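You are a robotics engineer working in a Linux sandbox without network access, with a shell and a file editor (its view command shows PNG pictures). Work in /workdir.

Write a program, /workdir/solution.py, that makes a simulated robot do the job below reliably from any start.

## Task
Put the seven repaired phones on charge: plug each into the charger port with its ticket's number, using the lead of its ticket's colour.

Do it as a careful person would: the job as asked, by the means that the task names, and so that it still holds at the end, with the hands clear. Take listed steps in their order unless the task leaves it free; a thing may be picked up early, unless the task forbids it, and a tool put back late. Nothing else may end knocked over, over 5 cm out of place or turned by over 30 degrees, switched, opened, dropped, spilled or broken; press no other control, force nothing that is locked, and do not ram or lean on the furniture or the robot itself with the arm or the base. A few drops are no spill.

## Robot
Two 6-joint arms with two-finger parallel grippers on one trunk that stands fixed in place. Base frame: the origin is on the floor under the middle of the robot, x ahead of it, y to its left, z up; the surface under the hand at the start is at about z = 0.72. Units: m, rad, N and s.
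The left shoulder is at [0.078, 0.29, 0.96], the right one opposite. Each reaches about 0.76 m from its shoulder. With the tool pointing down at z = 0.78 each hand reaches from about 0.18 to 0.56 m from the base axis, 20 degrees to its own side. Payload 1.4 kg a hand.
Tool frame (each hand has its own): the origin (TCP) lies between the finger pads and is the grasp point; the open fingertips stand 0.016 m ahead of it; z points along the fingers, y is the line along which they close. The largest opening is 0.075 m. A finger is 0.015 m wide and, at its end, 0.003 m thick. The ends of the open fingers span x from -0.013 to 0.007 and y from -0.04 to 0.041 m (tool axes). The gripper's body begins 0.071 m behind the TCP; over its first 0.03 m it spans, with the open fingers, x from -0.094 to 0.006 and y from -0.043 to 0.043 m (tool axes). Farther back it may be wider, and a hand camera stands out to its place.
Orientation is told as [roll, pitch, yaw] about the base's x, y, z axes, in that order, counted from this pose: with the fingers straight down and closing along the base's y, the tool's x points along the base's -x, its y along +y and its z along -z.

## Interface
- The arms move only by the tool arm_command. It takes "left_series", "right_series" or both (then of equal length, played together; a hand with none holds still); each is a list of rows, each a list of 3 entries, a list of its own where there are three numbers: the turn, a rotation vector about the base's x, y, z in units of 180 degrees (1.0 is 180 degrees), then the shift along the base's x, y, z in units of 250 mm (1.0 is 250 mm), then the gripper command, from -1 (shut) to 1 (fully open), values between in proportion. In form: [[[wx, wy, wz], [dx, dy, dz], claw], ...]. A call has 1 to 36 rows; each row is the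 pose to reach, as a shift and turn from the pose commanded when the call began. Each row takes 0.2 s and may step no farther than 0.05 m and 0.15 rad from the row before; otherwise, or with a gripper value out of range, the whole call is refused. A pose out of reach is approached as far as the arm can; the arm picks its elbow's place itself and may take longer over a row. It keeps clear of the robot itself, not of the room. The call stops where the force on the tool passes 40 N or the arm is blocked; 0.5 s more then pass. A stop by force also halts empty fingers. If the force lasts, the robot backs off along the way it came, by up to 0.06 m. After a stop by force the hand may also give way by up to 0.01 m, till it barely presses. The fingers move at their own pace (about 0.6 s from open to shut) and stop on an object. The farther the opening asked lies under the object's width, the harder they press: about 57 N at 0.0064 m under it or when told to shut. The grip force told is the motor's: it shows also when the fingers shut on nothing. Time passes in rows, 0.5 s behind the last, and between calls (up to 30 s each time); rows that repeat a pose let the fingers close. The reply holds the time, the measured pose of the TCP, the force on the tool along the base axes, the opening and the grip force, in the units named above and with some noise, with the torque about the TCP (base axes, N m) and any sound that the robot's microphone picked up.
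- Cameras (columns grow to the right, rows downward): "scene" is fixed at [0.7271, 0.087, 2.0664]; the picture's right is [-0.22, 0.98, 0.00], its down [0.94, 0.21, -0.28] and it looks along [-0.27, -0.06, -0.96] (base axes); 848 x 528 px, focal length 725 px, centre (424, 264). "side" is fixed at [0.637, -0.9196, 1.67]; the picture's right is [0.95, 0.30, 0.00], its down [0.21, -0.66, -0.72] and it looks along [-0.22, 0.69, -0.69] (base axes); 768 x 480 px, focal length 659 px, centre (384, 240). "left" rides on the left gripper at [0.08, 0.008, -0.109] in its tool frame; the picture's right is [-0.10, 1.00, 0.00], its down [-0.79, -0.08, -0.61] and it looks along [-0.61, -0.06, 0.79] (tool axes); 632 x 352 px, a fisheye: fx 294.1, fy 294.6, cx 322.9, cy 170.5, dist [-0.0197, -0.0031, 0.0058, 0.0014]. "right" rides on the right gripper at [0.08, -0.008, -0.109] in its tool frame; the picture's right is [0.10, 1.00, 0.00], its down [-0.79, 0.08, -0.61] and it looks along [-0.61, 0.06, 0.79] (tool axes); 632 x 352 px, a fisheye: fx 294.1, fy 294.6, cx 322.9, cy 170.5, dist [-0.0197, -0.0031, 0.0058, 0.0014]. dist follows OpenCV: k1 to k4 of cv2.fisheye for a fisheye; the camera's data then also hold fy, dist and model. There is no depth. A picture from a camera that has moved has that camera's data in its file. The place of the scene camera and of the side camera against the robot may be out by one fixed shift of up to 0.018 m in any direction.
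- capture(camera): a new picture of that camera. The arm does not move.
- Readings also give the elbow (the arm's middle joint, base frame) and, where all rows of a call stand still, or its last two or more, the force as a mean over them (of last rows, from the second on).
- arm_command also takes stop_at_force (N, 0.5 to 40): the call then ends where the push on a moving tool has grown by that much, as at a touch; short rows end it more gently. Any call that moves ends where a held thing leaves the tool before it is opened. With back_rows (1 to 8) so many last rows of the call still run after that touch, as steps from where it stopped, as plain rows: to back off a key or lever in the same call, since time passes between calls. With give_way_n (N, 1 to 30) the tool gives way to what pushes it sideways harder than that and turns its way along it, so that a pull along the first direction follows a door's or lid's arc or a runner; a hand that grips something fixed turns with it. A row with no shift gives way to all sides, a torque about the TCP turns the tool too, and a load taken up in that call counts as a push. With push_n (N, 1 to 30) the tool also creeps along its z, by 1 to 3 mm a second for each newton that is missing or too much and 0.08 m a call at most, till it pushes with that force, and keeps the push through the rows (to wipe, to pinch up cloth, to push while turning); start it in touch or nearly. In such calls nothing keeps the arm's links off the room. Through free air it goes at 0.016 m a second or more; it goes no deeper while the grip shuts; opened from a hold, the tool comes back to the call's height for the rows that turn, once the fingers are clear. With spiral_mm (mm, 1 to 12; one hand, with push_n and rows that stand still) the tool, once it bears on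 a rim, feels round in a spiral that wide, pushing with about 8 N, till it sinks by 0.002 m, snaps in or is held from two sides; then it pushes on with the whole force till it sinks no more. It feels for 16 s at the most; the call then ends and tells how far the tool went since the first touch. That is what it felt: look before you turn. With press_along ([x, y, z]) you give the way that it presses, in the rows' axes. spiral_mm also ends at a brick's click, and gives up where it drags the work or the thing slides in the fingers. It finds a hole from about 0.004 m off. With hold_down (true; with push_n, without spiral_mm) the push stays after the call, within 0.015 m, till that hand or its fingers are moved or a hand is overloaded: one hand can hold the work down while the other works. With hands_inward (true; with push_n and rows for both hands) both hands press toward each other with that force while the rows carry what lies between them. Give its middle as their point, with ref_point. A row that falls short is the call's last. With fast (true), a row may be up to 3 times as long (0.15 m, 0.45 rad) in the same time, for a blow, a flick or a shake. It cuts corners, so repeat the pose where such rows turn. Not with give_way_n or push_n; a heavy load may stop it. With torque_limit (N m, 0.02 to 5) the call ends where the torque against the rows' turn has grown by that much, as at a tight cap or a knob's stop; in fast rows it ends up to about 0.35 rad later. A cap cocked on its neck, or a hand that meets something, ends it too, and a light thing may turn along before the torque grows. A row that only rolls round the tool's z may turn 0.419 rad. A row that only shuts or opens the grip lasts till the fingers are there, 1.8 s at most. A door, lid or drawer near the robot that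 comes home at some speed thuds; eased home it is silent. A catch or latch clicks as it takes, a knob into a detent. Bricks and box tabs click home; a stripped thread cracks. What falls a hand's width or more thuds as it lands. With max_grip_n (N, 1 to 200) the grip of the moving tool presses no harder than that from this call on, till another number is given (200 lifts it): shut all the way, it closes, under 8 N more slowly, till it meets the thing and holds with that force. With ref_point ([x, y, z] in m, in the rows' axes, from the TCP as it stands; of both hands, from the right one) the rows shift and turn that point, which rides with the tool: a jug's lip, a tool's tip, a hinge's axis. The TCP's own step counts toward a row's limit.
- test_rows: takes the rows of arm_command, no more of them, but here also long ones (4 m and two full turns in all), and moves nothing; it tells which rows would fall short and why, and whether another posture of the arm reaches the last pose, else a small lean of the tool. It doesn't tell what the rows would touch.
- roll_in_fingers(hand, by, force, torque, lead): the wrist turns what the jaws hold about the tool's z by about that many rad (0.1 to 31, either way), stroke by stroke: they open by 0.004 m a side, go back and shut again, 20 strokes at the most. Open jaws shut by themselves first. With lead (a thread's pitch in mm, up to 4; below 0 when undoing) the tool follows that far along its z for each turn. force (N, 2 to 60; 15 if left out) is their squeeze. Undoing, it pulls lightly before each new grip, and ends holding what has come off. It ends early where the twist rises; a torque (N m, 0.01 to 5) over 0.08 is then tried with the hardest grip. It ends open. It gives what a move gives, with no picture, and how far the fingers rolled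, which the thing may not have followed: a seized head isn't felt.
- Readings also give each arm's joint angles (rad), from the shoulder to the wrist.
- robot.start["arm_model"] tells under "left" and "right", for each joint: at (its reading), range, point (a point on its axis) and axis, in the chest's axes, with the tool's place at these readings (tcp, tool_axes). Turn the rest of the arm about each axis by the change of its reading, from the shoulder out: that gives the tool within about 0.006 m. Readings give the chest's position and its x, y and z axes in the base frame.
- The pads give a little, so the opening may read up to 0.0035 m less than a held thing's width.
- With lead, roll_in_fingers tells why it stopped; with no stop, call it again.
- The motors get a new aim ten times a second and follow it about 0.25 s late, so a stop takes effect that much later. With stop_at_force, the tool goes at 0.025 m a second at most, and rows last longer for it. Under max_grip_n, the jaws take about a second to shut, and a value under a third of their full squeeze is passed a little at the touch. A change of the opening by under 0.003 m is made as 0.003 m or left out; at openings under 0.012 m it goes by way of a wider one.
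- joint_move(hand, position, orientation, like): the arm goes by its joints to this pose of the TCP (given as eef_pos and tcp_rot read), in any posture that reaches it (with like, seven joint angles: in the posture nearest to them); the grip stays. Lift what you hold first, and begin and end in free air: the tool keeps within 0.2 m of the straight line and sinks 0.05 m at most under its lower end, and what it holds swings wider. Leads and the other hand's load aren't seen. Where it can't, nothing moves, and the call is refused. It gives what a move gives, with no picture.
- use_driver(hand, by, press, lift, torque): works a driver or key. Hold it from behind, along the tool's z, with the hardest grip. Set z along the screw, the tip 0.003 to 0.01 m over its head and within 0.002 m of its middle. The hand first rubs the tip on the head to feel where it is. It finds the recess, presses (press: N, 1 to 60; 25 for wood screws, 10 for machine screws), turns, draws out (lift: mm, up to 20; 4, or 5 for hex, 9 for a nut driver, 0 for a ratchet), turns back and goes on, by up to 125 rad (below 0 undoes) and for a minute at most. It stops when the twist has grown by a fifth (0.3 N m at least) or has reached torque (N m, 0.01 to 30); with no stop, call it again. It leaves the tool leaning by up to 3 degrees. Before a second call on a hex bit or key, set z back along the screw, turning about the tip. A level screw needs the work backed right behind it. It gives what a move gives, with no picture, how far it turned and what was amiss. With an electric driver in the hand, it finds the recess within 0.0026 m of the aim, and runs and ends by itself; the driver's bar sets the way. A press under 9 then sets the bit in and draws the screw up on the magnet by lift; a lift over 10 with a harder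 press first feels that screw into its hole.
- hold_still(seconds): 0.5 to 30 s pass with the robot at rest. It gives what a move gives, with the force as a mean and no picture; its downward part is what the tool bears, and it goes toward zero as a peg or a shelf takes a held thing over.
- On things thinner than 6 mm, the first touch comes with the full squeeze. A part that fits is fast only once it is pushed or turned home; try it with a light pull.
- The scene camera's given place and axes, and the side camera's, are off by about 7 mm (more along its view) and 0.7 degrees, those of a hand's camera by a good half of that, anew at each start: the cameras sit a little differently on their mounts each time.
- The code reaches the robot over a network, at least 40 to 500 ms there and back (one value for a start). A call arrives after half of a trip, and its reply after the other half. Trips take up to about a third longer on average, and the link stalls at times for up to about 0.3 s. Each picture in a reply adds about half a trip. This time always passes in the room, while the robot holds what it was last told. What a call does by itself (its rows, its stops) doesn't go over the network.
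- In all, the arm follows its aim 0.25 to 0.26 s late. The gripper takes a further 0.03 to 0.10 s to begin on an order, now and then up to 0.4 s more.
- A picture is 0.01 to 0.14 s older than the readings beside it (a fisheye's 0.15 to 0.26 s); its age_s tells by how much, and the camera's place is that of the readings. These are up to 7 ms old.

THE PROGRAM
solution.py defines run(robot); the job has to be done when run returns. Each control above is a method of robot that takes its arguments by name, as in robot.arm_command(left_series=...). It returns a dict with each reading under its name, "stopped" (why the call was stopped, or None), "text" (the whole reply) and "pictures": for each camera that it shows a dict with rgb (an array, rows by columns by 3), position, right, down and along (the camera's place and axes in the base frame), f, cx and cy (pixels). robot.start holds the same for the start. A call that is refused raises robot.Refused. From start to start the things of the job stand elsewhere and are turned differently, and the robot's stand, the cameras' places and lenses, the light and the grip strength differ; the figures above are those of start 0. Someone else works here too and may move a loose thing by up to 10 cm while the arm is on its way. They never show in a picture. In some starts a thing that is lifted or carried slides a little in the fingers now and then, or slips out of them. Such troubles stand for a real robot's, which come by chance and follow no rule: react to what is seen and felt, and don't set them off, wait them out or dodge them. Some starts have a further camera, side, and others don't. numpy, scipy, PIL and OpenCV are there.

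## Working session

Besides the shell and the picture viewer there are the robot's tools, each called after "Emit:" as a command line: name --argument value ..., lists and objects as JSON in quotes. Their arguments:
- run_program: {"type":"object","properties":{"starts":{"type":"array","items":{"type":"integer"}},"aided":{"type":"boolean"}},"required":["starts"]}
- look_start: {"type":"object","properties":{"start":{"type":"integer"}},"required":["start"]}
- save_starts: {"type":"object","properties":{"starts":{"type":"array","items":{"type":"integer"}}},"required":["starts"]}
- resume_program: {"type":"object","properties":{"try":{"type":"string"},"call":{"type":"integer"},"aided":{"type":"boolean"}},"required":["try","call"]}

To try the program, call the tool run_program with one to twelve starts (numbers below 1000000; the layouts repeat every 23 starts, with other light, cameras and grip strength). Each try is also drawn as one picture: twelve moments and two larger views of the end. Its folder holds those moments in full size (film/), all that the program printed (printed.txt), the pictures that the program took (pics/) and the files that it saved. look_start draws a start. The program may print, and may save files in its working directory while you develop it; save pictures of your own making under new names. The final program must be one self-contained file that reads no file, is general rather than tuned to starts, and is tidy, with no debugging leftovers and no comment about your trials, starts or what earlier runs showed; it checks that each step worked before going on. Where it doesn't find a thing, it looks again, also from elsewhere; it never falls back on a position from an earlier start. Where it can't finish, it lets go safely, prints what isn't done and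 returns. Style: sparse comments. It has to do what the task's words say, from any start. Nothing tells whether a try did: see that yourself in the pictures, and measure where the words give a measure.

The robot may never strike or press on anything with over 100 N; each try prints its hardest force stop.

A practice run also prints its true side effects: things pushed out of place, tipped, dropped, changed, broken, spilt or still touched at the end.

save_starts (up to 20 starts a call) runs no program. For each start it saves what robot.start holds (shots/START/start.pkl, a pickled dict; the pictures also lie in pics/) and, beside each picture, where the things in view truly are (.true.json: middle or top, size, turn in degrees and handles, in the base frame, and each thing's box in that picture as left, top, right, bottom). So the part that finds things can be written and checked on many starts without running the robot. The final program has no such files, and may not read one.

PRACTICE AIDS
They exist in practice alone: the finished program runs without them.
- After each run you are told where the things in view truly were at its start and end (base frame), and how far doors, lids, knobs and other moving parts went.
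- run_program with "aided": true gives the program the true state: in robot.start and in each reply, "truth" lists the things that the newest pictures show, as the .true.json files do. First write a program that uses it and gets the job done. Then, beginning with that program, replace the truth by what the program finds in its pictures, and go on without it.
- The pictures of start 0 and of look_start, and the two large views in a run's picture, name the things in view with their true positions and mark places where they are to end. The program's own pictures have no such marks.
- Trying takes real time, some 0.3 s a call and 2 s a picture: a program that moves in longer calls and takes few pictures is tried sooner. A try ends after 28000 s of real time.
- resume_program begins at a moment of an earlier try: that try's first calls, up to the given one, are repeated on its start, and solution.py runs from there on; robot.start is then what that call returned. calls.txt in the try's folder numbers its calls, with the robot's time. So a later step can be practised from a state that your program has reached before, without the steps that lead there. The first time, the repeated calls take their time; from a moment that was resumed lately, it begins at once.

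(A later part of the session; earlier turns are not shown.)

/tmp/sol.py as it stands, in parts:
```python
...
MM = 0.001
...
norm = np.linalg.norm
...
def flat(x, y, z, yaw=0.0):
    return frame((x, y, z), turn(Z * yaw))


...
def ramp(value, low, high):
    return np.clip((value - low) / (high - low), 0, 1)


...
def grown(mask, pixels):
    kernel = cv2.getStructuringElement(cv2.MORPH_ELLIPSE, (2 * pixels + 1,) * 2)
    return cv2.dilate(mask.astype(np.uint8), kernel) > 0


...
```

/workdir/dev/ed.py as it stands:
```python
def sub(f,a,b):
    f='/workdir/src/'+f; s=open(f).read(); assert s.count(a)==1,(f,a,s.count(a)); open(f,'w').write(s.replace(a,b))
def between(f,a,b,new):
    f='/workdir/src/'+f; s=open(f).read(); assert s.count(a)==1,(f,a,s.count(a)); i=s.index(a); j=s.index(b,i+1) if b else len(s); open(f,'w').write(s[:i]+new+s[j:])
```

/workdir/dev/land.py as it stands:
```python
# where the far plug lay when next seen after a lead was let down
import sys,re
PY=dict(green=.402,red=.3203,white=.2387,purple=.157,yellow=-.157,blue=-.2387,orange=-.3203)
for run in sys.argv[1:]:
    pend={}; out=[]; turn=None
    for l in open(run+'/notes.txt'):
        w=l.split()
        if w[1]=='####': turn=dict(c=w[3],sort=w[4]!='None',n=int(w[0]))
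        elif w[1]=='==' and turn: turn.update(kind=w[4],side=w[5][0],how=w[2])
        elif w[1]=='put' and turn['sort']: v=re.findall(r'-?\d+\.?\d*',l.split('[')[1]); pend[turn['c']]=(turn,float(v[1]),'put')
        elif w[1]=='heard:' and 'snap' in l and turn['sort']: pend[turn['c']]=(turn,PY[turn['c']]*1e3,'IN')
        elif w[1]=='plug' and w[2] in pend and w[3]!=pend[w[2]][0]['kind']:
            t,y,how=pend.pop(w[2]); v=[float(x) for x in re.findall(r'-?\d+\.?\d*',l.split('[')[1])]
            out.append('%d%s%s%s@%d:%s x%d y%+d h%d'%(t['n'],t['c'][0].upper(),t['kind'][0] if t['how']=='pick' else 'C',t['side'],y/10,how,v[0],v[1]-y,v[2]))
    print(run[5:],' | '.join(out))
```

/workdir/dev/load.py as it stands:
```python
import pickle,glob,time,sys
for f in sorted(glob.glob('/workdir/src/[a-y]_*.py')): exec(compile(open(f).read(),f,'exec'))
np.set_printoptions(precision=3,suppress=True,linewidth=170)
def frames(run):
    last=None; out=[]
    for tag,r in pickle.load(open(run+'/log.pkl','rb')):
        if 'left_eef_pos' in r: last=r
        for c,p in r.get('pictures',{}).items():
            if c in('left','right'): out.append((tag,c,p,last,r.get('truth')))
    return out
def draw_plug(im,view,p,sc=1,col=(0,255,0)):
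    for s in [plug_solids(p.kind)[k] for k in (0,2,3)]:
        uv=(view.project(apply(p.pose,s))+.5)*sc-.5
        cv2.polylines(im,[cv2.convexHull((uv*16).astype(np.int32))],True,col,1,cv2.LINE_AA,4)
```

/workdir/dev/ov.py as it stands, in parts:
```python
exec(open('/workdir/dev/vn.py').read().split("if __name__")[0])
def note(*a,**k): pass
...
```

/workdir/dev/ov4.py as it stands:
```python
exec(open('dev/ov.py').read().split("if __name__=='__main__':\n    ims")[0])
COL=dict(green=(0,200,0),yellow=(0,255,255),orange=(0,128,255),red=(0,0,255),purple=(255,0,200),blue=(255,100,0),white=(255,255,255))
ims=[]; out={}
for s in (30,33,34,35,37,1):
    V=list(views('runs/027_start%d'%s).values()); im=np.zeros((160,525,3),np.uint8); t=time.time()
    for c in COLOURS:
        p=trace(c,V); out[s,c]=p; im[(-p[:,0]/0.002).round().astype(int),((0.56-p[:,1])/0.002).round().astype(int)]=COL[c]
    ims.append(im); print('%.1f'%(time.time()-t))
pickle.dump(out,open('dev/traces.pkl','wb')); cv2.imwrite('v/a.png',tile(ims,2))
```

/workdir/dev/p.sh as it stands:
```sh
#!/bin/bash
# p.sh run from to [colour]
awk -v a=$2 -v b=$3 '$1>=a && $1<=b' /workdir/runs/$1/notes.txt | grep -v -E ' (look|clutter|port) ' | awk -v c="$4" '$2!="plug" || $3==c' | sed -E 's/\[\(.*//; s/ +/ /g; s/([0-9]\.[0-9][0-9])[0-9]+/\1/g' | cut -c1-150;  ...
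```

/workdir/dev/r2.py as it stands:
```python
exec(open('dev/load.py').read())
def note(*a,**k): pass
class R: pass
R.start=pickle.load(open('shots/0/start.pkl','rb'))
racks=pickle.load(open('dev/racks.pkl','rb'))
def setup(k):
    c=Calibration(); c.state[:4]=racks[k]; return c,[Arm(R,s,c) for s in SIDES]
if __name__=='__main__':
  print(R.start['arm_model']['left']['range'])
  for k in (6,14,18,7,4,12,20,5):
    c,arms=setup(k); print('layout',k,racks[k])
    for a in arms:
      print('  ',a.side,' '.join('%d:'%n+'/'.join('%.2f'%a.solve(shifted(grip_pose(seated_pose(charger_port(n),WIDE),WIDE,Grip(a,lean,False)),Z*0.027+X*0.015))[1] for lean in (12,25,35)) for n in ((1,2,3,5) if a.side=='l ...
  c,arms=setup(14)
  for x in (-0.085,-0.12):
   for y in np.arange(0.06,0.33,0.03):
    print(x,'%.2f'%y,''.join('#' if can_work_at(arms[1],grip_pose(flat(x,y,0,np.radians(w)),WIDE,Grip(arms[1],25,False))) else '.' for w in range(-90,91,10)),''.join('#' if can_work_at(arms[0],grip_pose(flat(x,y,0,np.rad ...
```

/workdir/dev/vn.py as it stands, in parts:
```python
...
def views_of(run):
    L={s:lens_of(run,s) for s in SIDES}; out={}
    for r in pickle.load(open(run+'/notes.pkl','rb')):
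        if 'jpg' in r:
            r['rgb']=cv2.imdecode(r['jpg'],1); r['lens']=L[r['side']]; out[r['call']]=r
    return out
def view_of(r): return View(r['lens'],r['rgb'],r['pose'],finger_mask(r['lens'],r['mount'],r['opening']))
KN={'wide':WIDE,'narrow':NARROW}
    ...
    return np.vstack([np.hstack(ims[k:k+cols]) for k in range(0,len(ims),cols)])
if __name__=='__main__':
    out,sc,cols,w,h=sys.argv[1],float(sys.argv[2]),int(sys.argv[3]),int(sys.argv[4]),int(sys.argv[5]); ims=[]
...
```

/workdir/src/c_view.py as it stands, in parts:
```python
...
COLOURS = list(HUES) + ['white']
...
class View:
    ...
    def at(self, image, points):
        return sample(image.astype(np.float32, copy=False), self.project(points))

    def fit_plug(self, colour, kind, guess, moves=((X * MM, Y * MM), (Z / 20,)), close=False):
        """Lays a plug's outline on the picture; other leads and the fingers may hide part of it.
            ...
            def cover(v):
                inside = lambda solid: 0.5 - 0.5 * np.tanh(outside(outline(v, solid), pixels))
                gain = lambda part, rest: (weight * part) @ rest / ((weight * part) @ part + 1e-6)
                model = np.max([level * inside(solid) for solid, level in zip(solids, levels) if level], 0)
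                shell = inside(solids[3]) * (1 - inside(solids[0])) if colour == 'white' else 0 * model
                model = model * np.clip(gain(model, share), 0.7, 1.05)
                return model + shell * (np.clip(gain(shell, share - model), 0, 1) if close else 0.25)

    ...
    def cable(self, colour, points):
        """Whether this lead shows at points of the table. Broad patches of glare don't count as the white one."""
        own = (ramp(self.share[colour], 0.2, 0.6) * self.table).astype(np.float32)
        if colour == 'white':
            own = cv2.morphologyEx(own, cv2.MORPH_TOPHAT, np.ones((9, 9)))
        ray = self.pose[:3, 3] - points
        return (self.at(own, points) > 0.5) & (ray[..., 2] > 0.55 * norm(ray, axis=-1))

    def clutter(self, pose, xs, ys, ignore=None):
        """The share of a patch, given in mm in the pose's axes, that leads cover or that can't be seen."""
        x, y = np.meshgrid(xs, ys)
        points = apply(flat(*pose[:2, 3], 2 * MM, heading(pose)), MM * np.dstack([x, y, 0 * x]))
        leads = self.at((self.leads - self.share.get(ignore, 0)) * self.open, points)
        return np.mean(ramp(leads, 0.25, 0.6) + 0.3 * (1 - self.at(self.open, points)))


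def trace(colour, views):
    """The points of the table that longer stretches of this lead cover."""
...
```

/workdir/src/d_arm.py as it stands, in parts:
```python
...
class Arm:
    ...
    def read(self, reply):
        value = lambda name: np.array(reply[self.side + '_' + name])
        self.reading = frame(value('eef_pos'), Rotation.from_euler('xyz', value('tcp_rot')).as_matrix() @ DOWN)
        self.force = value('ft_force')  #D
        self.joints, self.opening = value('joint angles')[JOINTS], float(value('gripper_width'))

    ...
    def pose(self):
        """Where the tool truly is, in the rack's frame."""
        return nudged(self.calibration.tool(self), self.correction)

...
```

View /workdir/v/a.png

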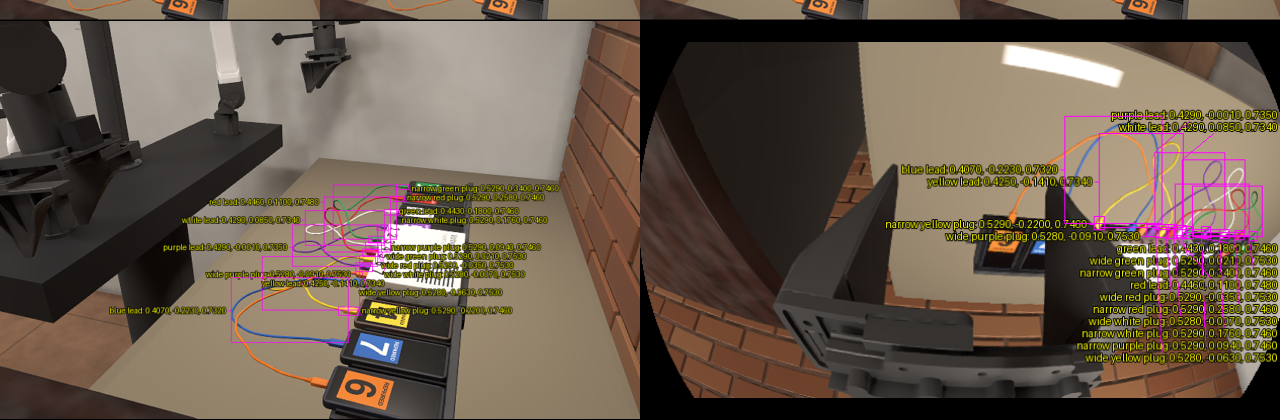

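```bash
cd /workdir && cp -r src src_v6 && python3 - <<'E'
exec(open('dev/ed.py').read())
between('c_view.py','def trace(colour, views):','\n\n# ---------------------------------------------------------------- tickets','''def traces(views):
    """For each lead, the points of the table that longer stretches of it cover."""
    x, y = np.mgrid[-0.3:0:2 * MM, -0.48:0.56:2 * MM]
    points, coloured, found = np.dstack([x, y, 0 * x + 2 * MM]), np.zeros(x.shape, bool), {}
    for colour in COLOURS:
        own = np.any([view.cable(colour, points) for view in views], 0)
        if colour == 'white':
            own &= ~grown(coloured, 2)
        _, labels, boxes, _ = cv2.connectedComponentsWithStats(grown(own, 3).astype(np.uint8))
        long = (norm(boxes[:, 2:4], axis=1) > 36) & (np.bincount(labels[own], minlength=len(boxes)) > 40)
        coloured |= own
        found[colour] = points[own & long[labels], :2]
    return found
''')
E
sed -i 's/for c in COLOURS:/for c,p in traces(V).items():/; s/p=trace(c,V); //' dev/ov4.py && python3 dev/ov4.py; python3 dev/r2.py; dev/p.sh 025_start30 445 480 yellow
```

```text
0.4
0.3
0.3
0.3
0.3
0.3
[[-2.58309, 3.01942], [-1.53589, 2.05949], [0.0, 0.0], [0.03491, 3.05433], [-1.53589, 1.53589], [0.03491, 3.10669], [-2.05949, 2.05949]]
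layout 6 [ 0.535 -0.161 -0.    -0.006]
   left 1:-1.00/-1.00/0.39 2:-1.00/-1.00/-1.00 3:-1.00/-1.00/-1.00 5:-1.00/-1.00/-1.00
   right 1:0.44/0.96/1.20 7:0.84/1.27/1.15
layout 14 [ 0.555 -0.16   0.003  0.013]
   left 1:-1.00/-1.00/0.06 2:-1.00/-1.00/-1.00 3:-1.00/-1.00/-1.00 5:-1.00/-1.00/-1.00
   right 1:0.07/0.83/1.12 7:0.74/1.18/1.26
layout 18 [ 0.457 -0.161  0.004  0.011]
   left 1:-1.00/0.65/0.91 2:-1.00/0.37/0.72 3:-1.00/-1.00/0.45 5:-1.00/-1.00/-1.00
   right 1:0.88/1.24/1.11 7:1.06/0.99/0.78
layout 7 [ 0.541 -0.112  0.     0.027]
   left 1:-1.00/0.29/0.73 2:-1.00/-1.00/0.52 3:-1.00/-1.00/0.18 5:-1.00/-1.00/-1.00
   right 1:-1.00/0.73/1.04 7:0.77/1.21/1.24
layout 4 [ 0.494 -0.108  0.001  0.035]
   left 1:0.15/0.77/1.03 2:-1.00/0.57/0.87 3:-1.00/0.26/0.68 5:-1.00/-1.00/-1.00
   right 1:0.60/1.04/1.20 7:0.93/1.24/1.01
layout 12 [ 0.445 -0.113  0.002  0.02 ]
   left 1:0.65/1.01/1.10 2:0.42/0.86/1.08 3:-1.00/0.66/0.91 5:-1.00/-1.00/0.43
   right 1:0.82/1.17/1.16 7:1.07/0.99/0.79
layout 20 [ 0.54   0.031  0.002 -0.01 ]
   left 1:0.57/1.05/1.25 2:0.43/0.96/1.21 3:0.22/0.86/1.15 5:-1.00/0.57/0.92
   right 1:-1.00/-1.00/-1.00 7:0.17/0.84/1.12
layout 5 [0.487 0.043 0.002 0.024]
   left 1:0.89/1.27/1.10 2:0.84/1.22/1.17 3:0.78/1.16/1.21 5:0.57/1.00/1.16
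   right 1:-1.00/-1.00/0.31 7:0.70/1.11/1.21
-0.085 0.06 .################## ##########.........
-0.085 0.09 ..################# ############.......
-0.085 0.12 ..################# ##############.....
-0.085 0.15 ..################# ################...
-0.085 0.18 ....############### #################..
-0.085 0.21 .....############## #################..
-0.085 0.24 .......############ #################..
-0.085 0.27 .........########## ##################.
-0.085 0.30 ............####... ##################.
-0.085 0.33 ................... ##################.
-0.12 0.06 .################## ############.......
-0.12 0.09 ..################# ##############.....
-0.12 0.12 ..################# ###############....
-0.12 0.15 ..################# ################...
-0.12 0.18 ...################ #################..
-0.12 0.21 ....############### #################..
-0.12 0.24 .....############## #################..
-0.12 0.27 .......############ #################..
-0.12 0.30 ..........######### ##################.
-0.12 0.33 ................... ##################.
445 #### turn yellow None 0 {}
445 == pick yellow wide right 25 False True
447 plug yellow wide [-87.6 -68. ]mm 18.67 0.35 1 2
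449 close 0.50 0.55 1 crossed 0
450 down [ 0.34 -6.46 -2.59 0.3 1.23 0.92] F 3.2 sag (np.float64(1.4), np.float64(0.2))
451 width 7.1
452 held 0.10 3.14 [2. 1. 0.]mm 0.16 0.37 1.27
457 cling [ 0. 85.56]
457 put [-85. -73.]mm 0
461 #### turn yellow None 0 {}
461 == pick yellow wide right 25 False True
463 plug yellow wide [-88.7 -78.9]mm 7.53 0.33 0.98 2
465 close 0.45 0.52 1 crossed 0
467 down [ 4.19 -9.46 -4.57 1.3 1.55 0.42] F 1.4 sag (np.float64(0.7), np.float64(-3.9))
468 width 7.1
469 held 0.09 1.55 [3.3 0.9 0. ]mm 0.11 0.32 1.27
474 cling [0. 6.32]
474 put [-85. -73.]mm 0
478 #### turn yellow None 0 {}
478 == pick yellow wide right 25 False True
480 plug yellow wide [-87.6 -81.9]mm 11.95 0.24 0.99 2
```

View /workdir/v/a.png

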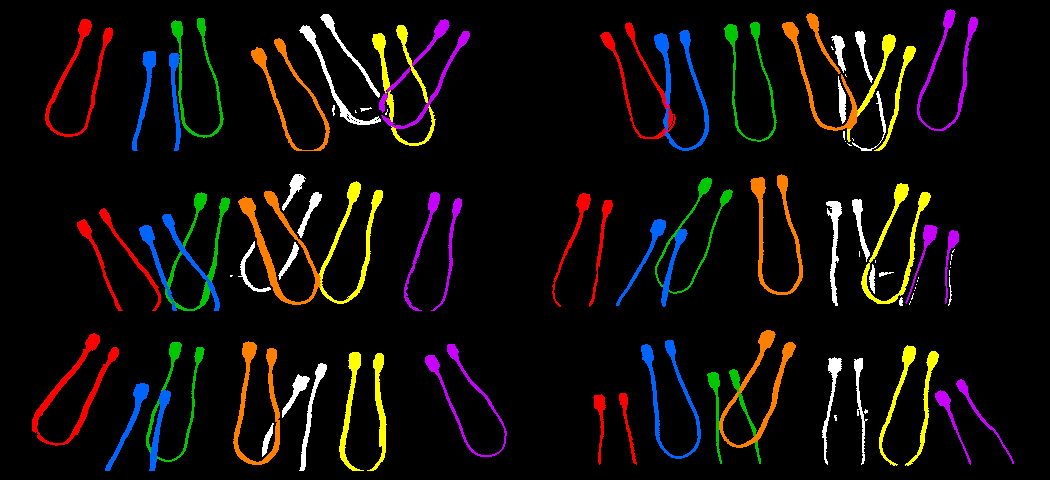

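```bash
cd /workdir && python3 - <<'E'
exec(open('dev/ed.py').read())
between('c_view.py','    def cable(self, colour, points):','    def clutter(','''    def overlooks(self, points):
        ray = self.pose[:3, 3] - points
        return (ray[..., 2] > 0.55 * norm(ray, axis=-1)) & (self.at(self.table, points) > 0.5)

    def cable(self, colour, points):
        """Whether this lead shows at points of the table. Broad patches of glare don't count as the white one."""
        own = (ramp(self.share[colour], 0.2, 0.6) * self.table).astype(np.float32)
        if colour == 'white':
            own = cv2.morphologyEx(own, cv2.MORPH_TOPHAT, np.ones((9, 9)))
        return (self.at(own, points) > 0.5) & self.overlooks(points)

''')
between('c_view.py','def traces(views):','\n\n# ---------------------------------------------------------------- tickets','''def trace(colour, views):
    """The points of the table that longer stretches of this lead cover, as most of the views agree."""
    x, y = np.mgrid[-0.3:0:2 * MM, -0.48:0.56:2 * MM]
    points = np.dstack([x, y, 0 * x + 2 * MM])
    votes = sum(grown(view.cable(colour, points), 1) - 0.45 * view.overlooks(points) for view in views)
    _, labels, boxes, _ = cv2.connectedComponentsWithStats(grown(votes > 0.3, 2).astype(np.uint8))
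    long = (norm(boxes[:, 2:4], axis=1) > 30) & (np.bincount(labels[votes > 0.3], minlength=len(boxes)) > 60)
    return points[(votes > 0.3) & long[labels], :2]
''')
E
sed -i 's/for c,p in traces(V).items():/for c,p in ((c,trace(c,V)) for c in COLOURS):/' dev/ov4.py && python3 dev/ov4.py
```

```text
1.0
0.8
0.7
0.7
0.8
0.7
```

View /workdir/v/a.png

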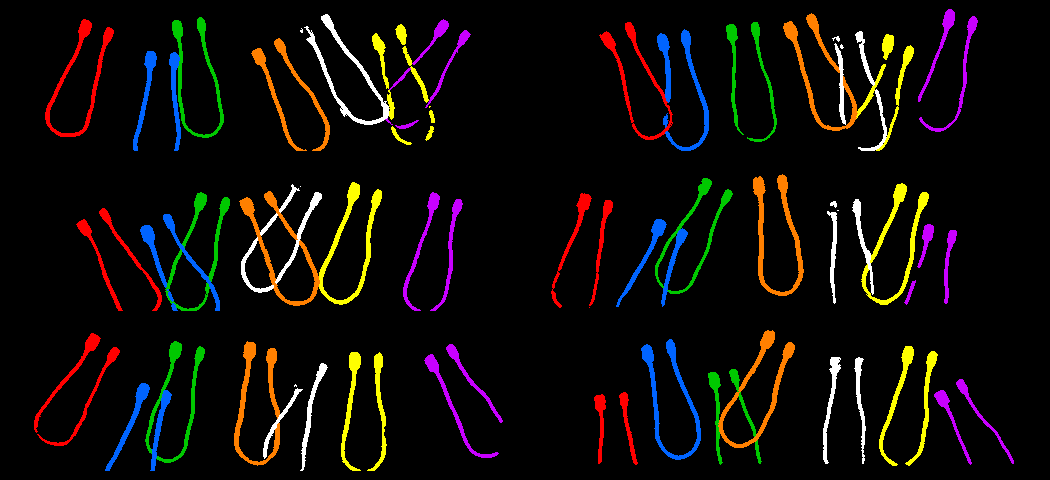

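```bash
cd /workdir && python3 dev/land.py runs/025_* runs/024_* | tr '|' '\n' | grep put | tr '\n' '|'; echo; python3 dev/vn.py v/a.png 2.5 4 150 130 runs/025_start30 274n 283n 327n 362n 447n 449n 452n 465n
cat > dev/e1.py <<'E'
exec(open('/workdir/dev/vn.py').read().split("if __name__")[0])
import re
def note(*a,**k): pass
edge=lambda k:k._replace(width=k.height,height=k.width)
for run in sys.argv[1:]:
    V=views_of(run); last={}; out=[]; cur=None
    for l in open(run+'/notes.txt'):
        w=l.split()
        if w[1]=='plug': v=[float(x) for x in re.findall(r'-?\d+\.?\d*',l.split('[')[1])]; last[w[2],w[3]]=v
        if w[1]=='==' and w[2]=='pick': cur=(w[3],w[4])
        if w[1]=='close':
            view=view_of(V[int(w[0])]); v=last[cur]; k=KN[cur[1]]
            f=[view.fit_plug(cur[0],kk,flat(v[0]*MM,v[1]*MM,kk.height/2,np.radians(v[2])),close=True).misfit for kk in (k,edge(k))]
            if f[0]>0.2 or f[1]<f[0]: out.append('%s%s%s %.2f/%.2f'%(w[0],cur[0][0],cur[1][0],*f))
    print(run,' | '.join(out))
E
python3 dev/e1.py runs/025_*
```

```text
025_start30 75Wnr@9:put x-121 y+0 h-14 | 196Pwr@20:put x-108 y-26 h10 |025_start33 79Pnr@7:put x-101 y+4 h-6 | 156Bnl@4:put x-123 y+17 h3 | 181Wwl@28:put x-124 y-49 h-8 |025_start34 107Bwl@22:put x-118 y-36 h2 | 162Pnr@14:put x-107 y+7 h-5 |025_start35 90Wnr@16:put x-101 y+4 h-2 | 18Bnr@-44:put x-86 y+32 h2 | 144Pnr@13:put x-61 y+37 h14 | 246Pnl@13:put x-106 y+45 h8 | 299Pwl@20:put x-120 y-25 h-8 |025_start36 39Bnl@6:put x-70 y+33 h-55 | 119Wnr@-5:put x-123 y+33 h-8 | 18Onr@-42:put x-122 y+2 h2 | 170Pnr@-4:put x-127 y+22 h-3 |025_start37 51Bwr@-19:put x-112 y-25 h-1 | 233Wwr@5:put x-126 y-59 h-35 |024_start28 18Onl@1:put x-85 y+6 h-27 | 88Pnr@-42:put x-113 y+79 h31 | 177Bnl@1:put x-119 y+53 h16 | 159OCr@-29:put x-113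 y+14 h-48 | 266Pnr@-9:put x-123 y+36 h-2 |024_start30 68Wnr@9:put x-122 y+21 h-12 | 50Gnl@40:put x-111 y+41 h12 | 129Gnl@40:put x-125 y-18 h-32 | 146Gnl@40:put x-122 y+0 h-12 | 163Gnl@40:put x-137 y-1 h-18 | 180Gnl@40:put x-134 y-2 h-17 | 197Gnl@40:put x-135 y-1 h-18 | 214Gnl@40:put x-132 y+1 h-14 | 231Gnl@40:put x-135 y-2 h-18 | 248Gnl@40:put x-131 y+4 h-11 | 265Gnl@40:put x-132 y+1 h-14 | 282Gnl@40:put x-132 y+0 h-14 | 299Gnl@40:put x-134 y+0 h-15 | 316Gnl@40:put x-135 y-3 h-17 | 333Gnl@40:put x-127 y+0 h-15 | 350Gnl@40:put x-133 y+1 h-12 | 367Gnl@40:put x-135 y-1 h-18 | 384Gnl@40:put x-132 y-4 h-15 | 401Gnl@40:put x-127 y+3 h-11 | 418Gnl@40:put x-137 y-4 h-18 | 435Gnl@40:put x-131 y-4 h-14 | 452Gnl@40:put x-134 y-2 h-17 | 469Gnl@40:put x-133 y+4 h-12 | 486Gnl@40:put x-133 y+1 h-13 | 503Gnl@40:put x-134 y-1 h-17 | 520Wnl@23:put x-123 y+36 h-3 | 538Wnl@23:put x-120 y+35 h0|024_start31 67Bnl@10:put x-117 y+23 h4 | 170Pnr@-5:put x-117 y+42 h-2 |024_start32 18Rnl@32:put x-99 y+27 h-6 | 88Bwl@28:put x-109 y-121 h-49 | 106Bnl@10:put x-105 y+48 h22 | 123Wnr@-8:put x-109 y+69 h50 | 189Pnr@-6:put x-103 y+55 h-21 | 229Onr@-35:put x-63 y+141 h6 |
runs/025_start30 286yw 0.52/0.58 | 336yw 0.14/0.14 | 432yw 0.17/0.09 | 449yw 0.50/0.16 | 465yw 0.46/0.11 | 482yw 0.47/0.09 | 499yw 0.46/0.11 | 516yw 0.44/0.11 | 533yw 0.49/0.14 | 550yw 0.46/0.10 | 567yw 0.46/0.10 | 584yw 0.45/0.10 | 601yw 0.50/0.15 | 617yw 0.48/0.10
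runs/025_start33 601wn 0.14/0.14
runs/025_start34 493bn 0.20/0.15 | 511bn 0.28/0.32 | 527bn 0.25/0.15 | 543bn 0.20/0.09 | 559bn 0.16/0.09 | 575bn 0.21/0.09 | 591bn 0.15/0.11 | 607bn 0.17/0.09
runs/025_start35 
runs/025_start36 
runs/025_start37 
```

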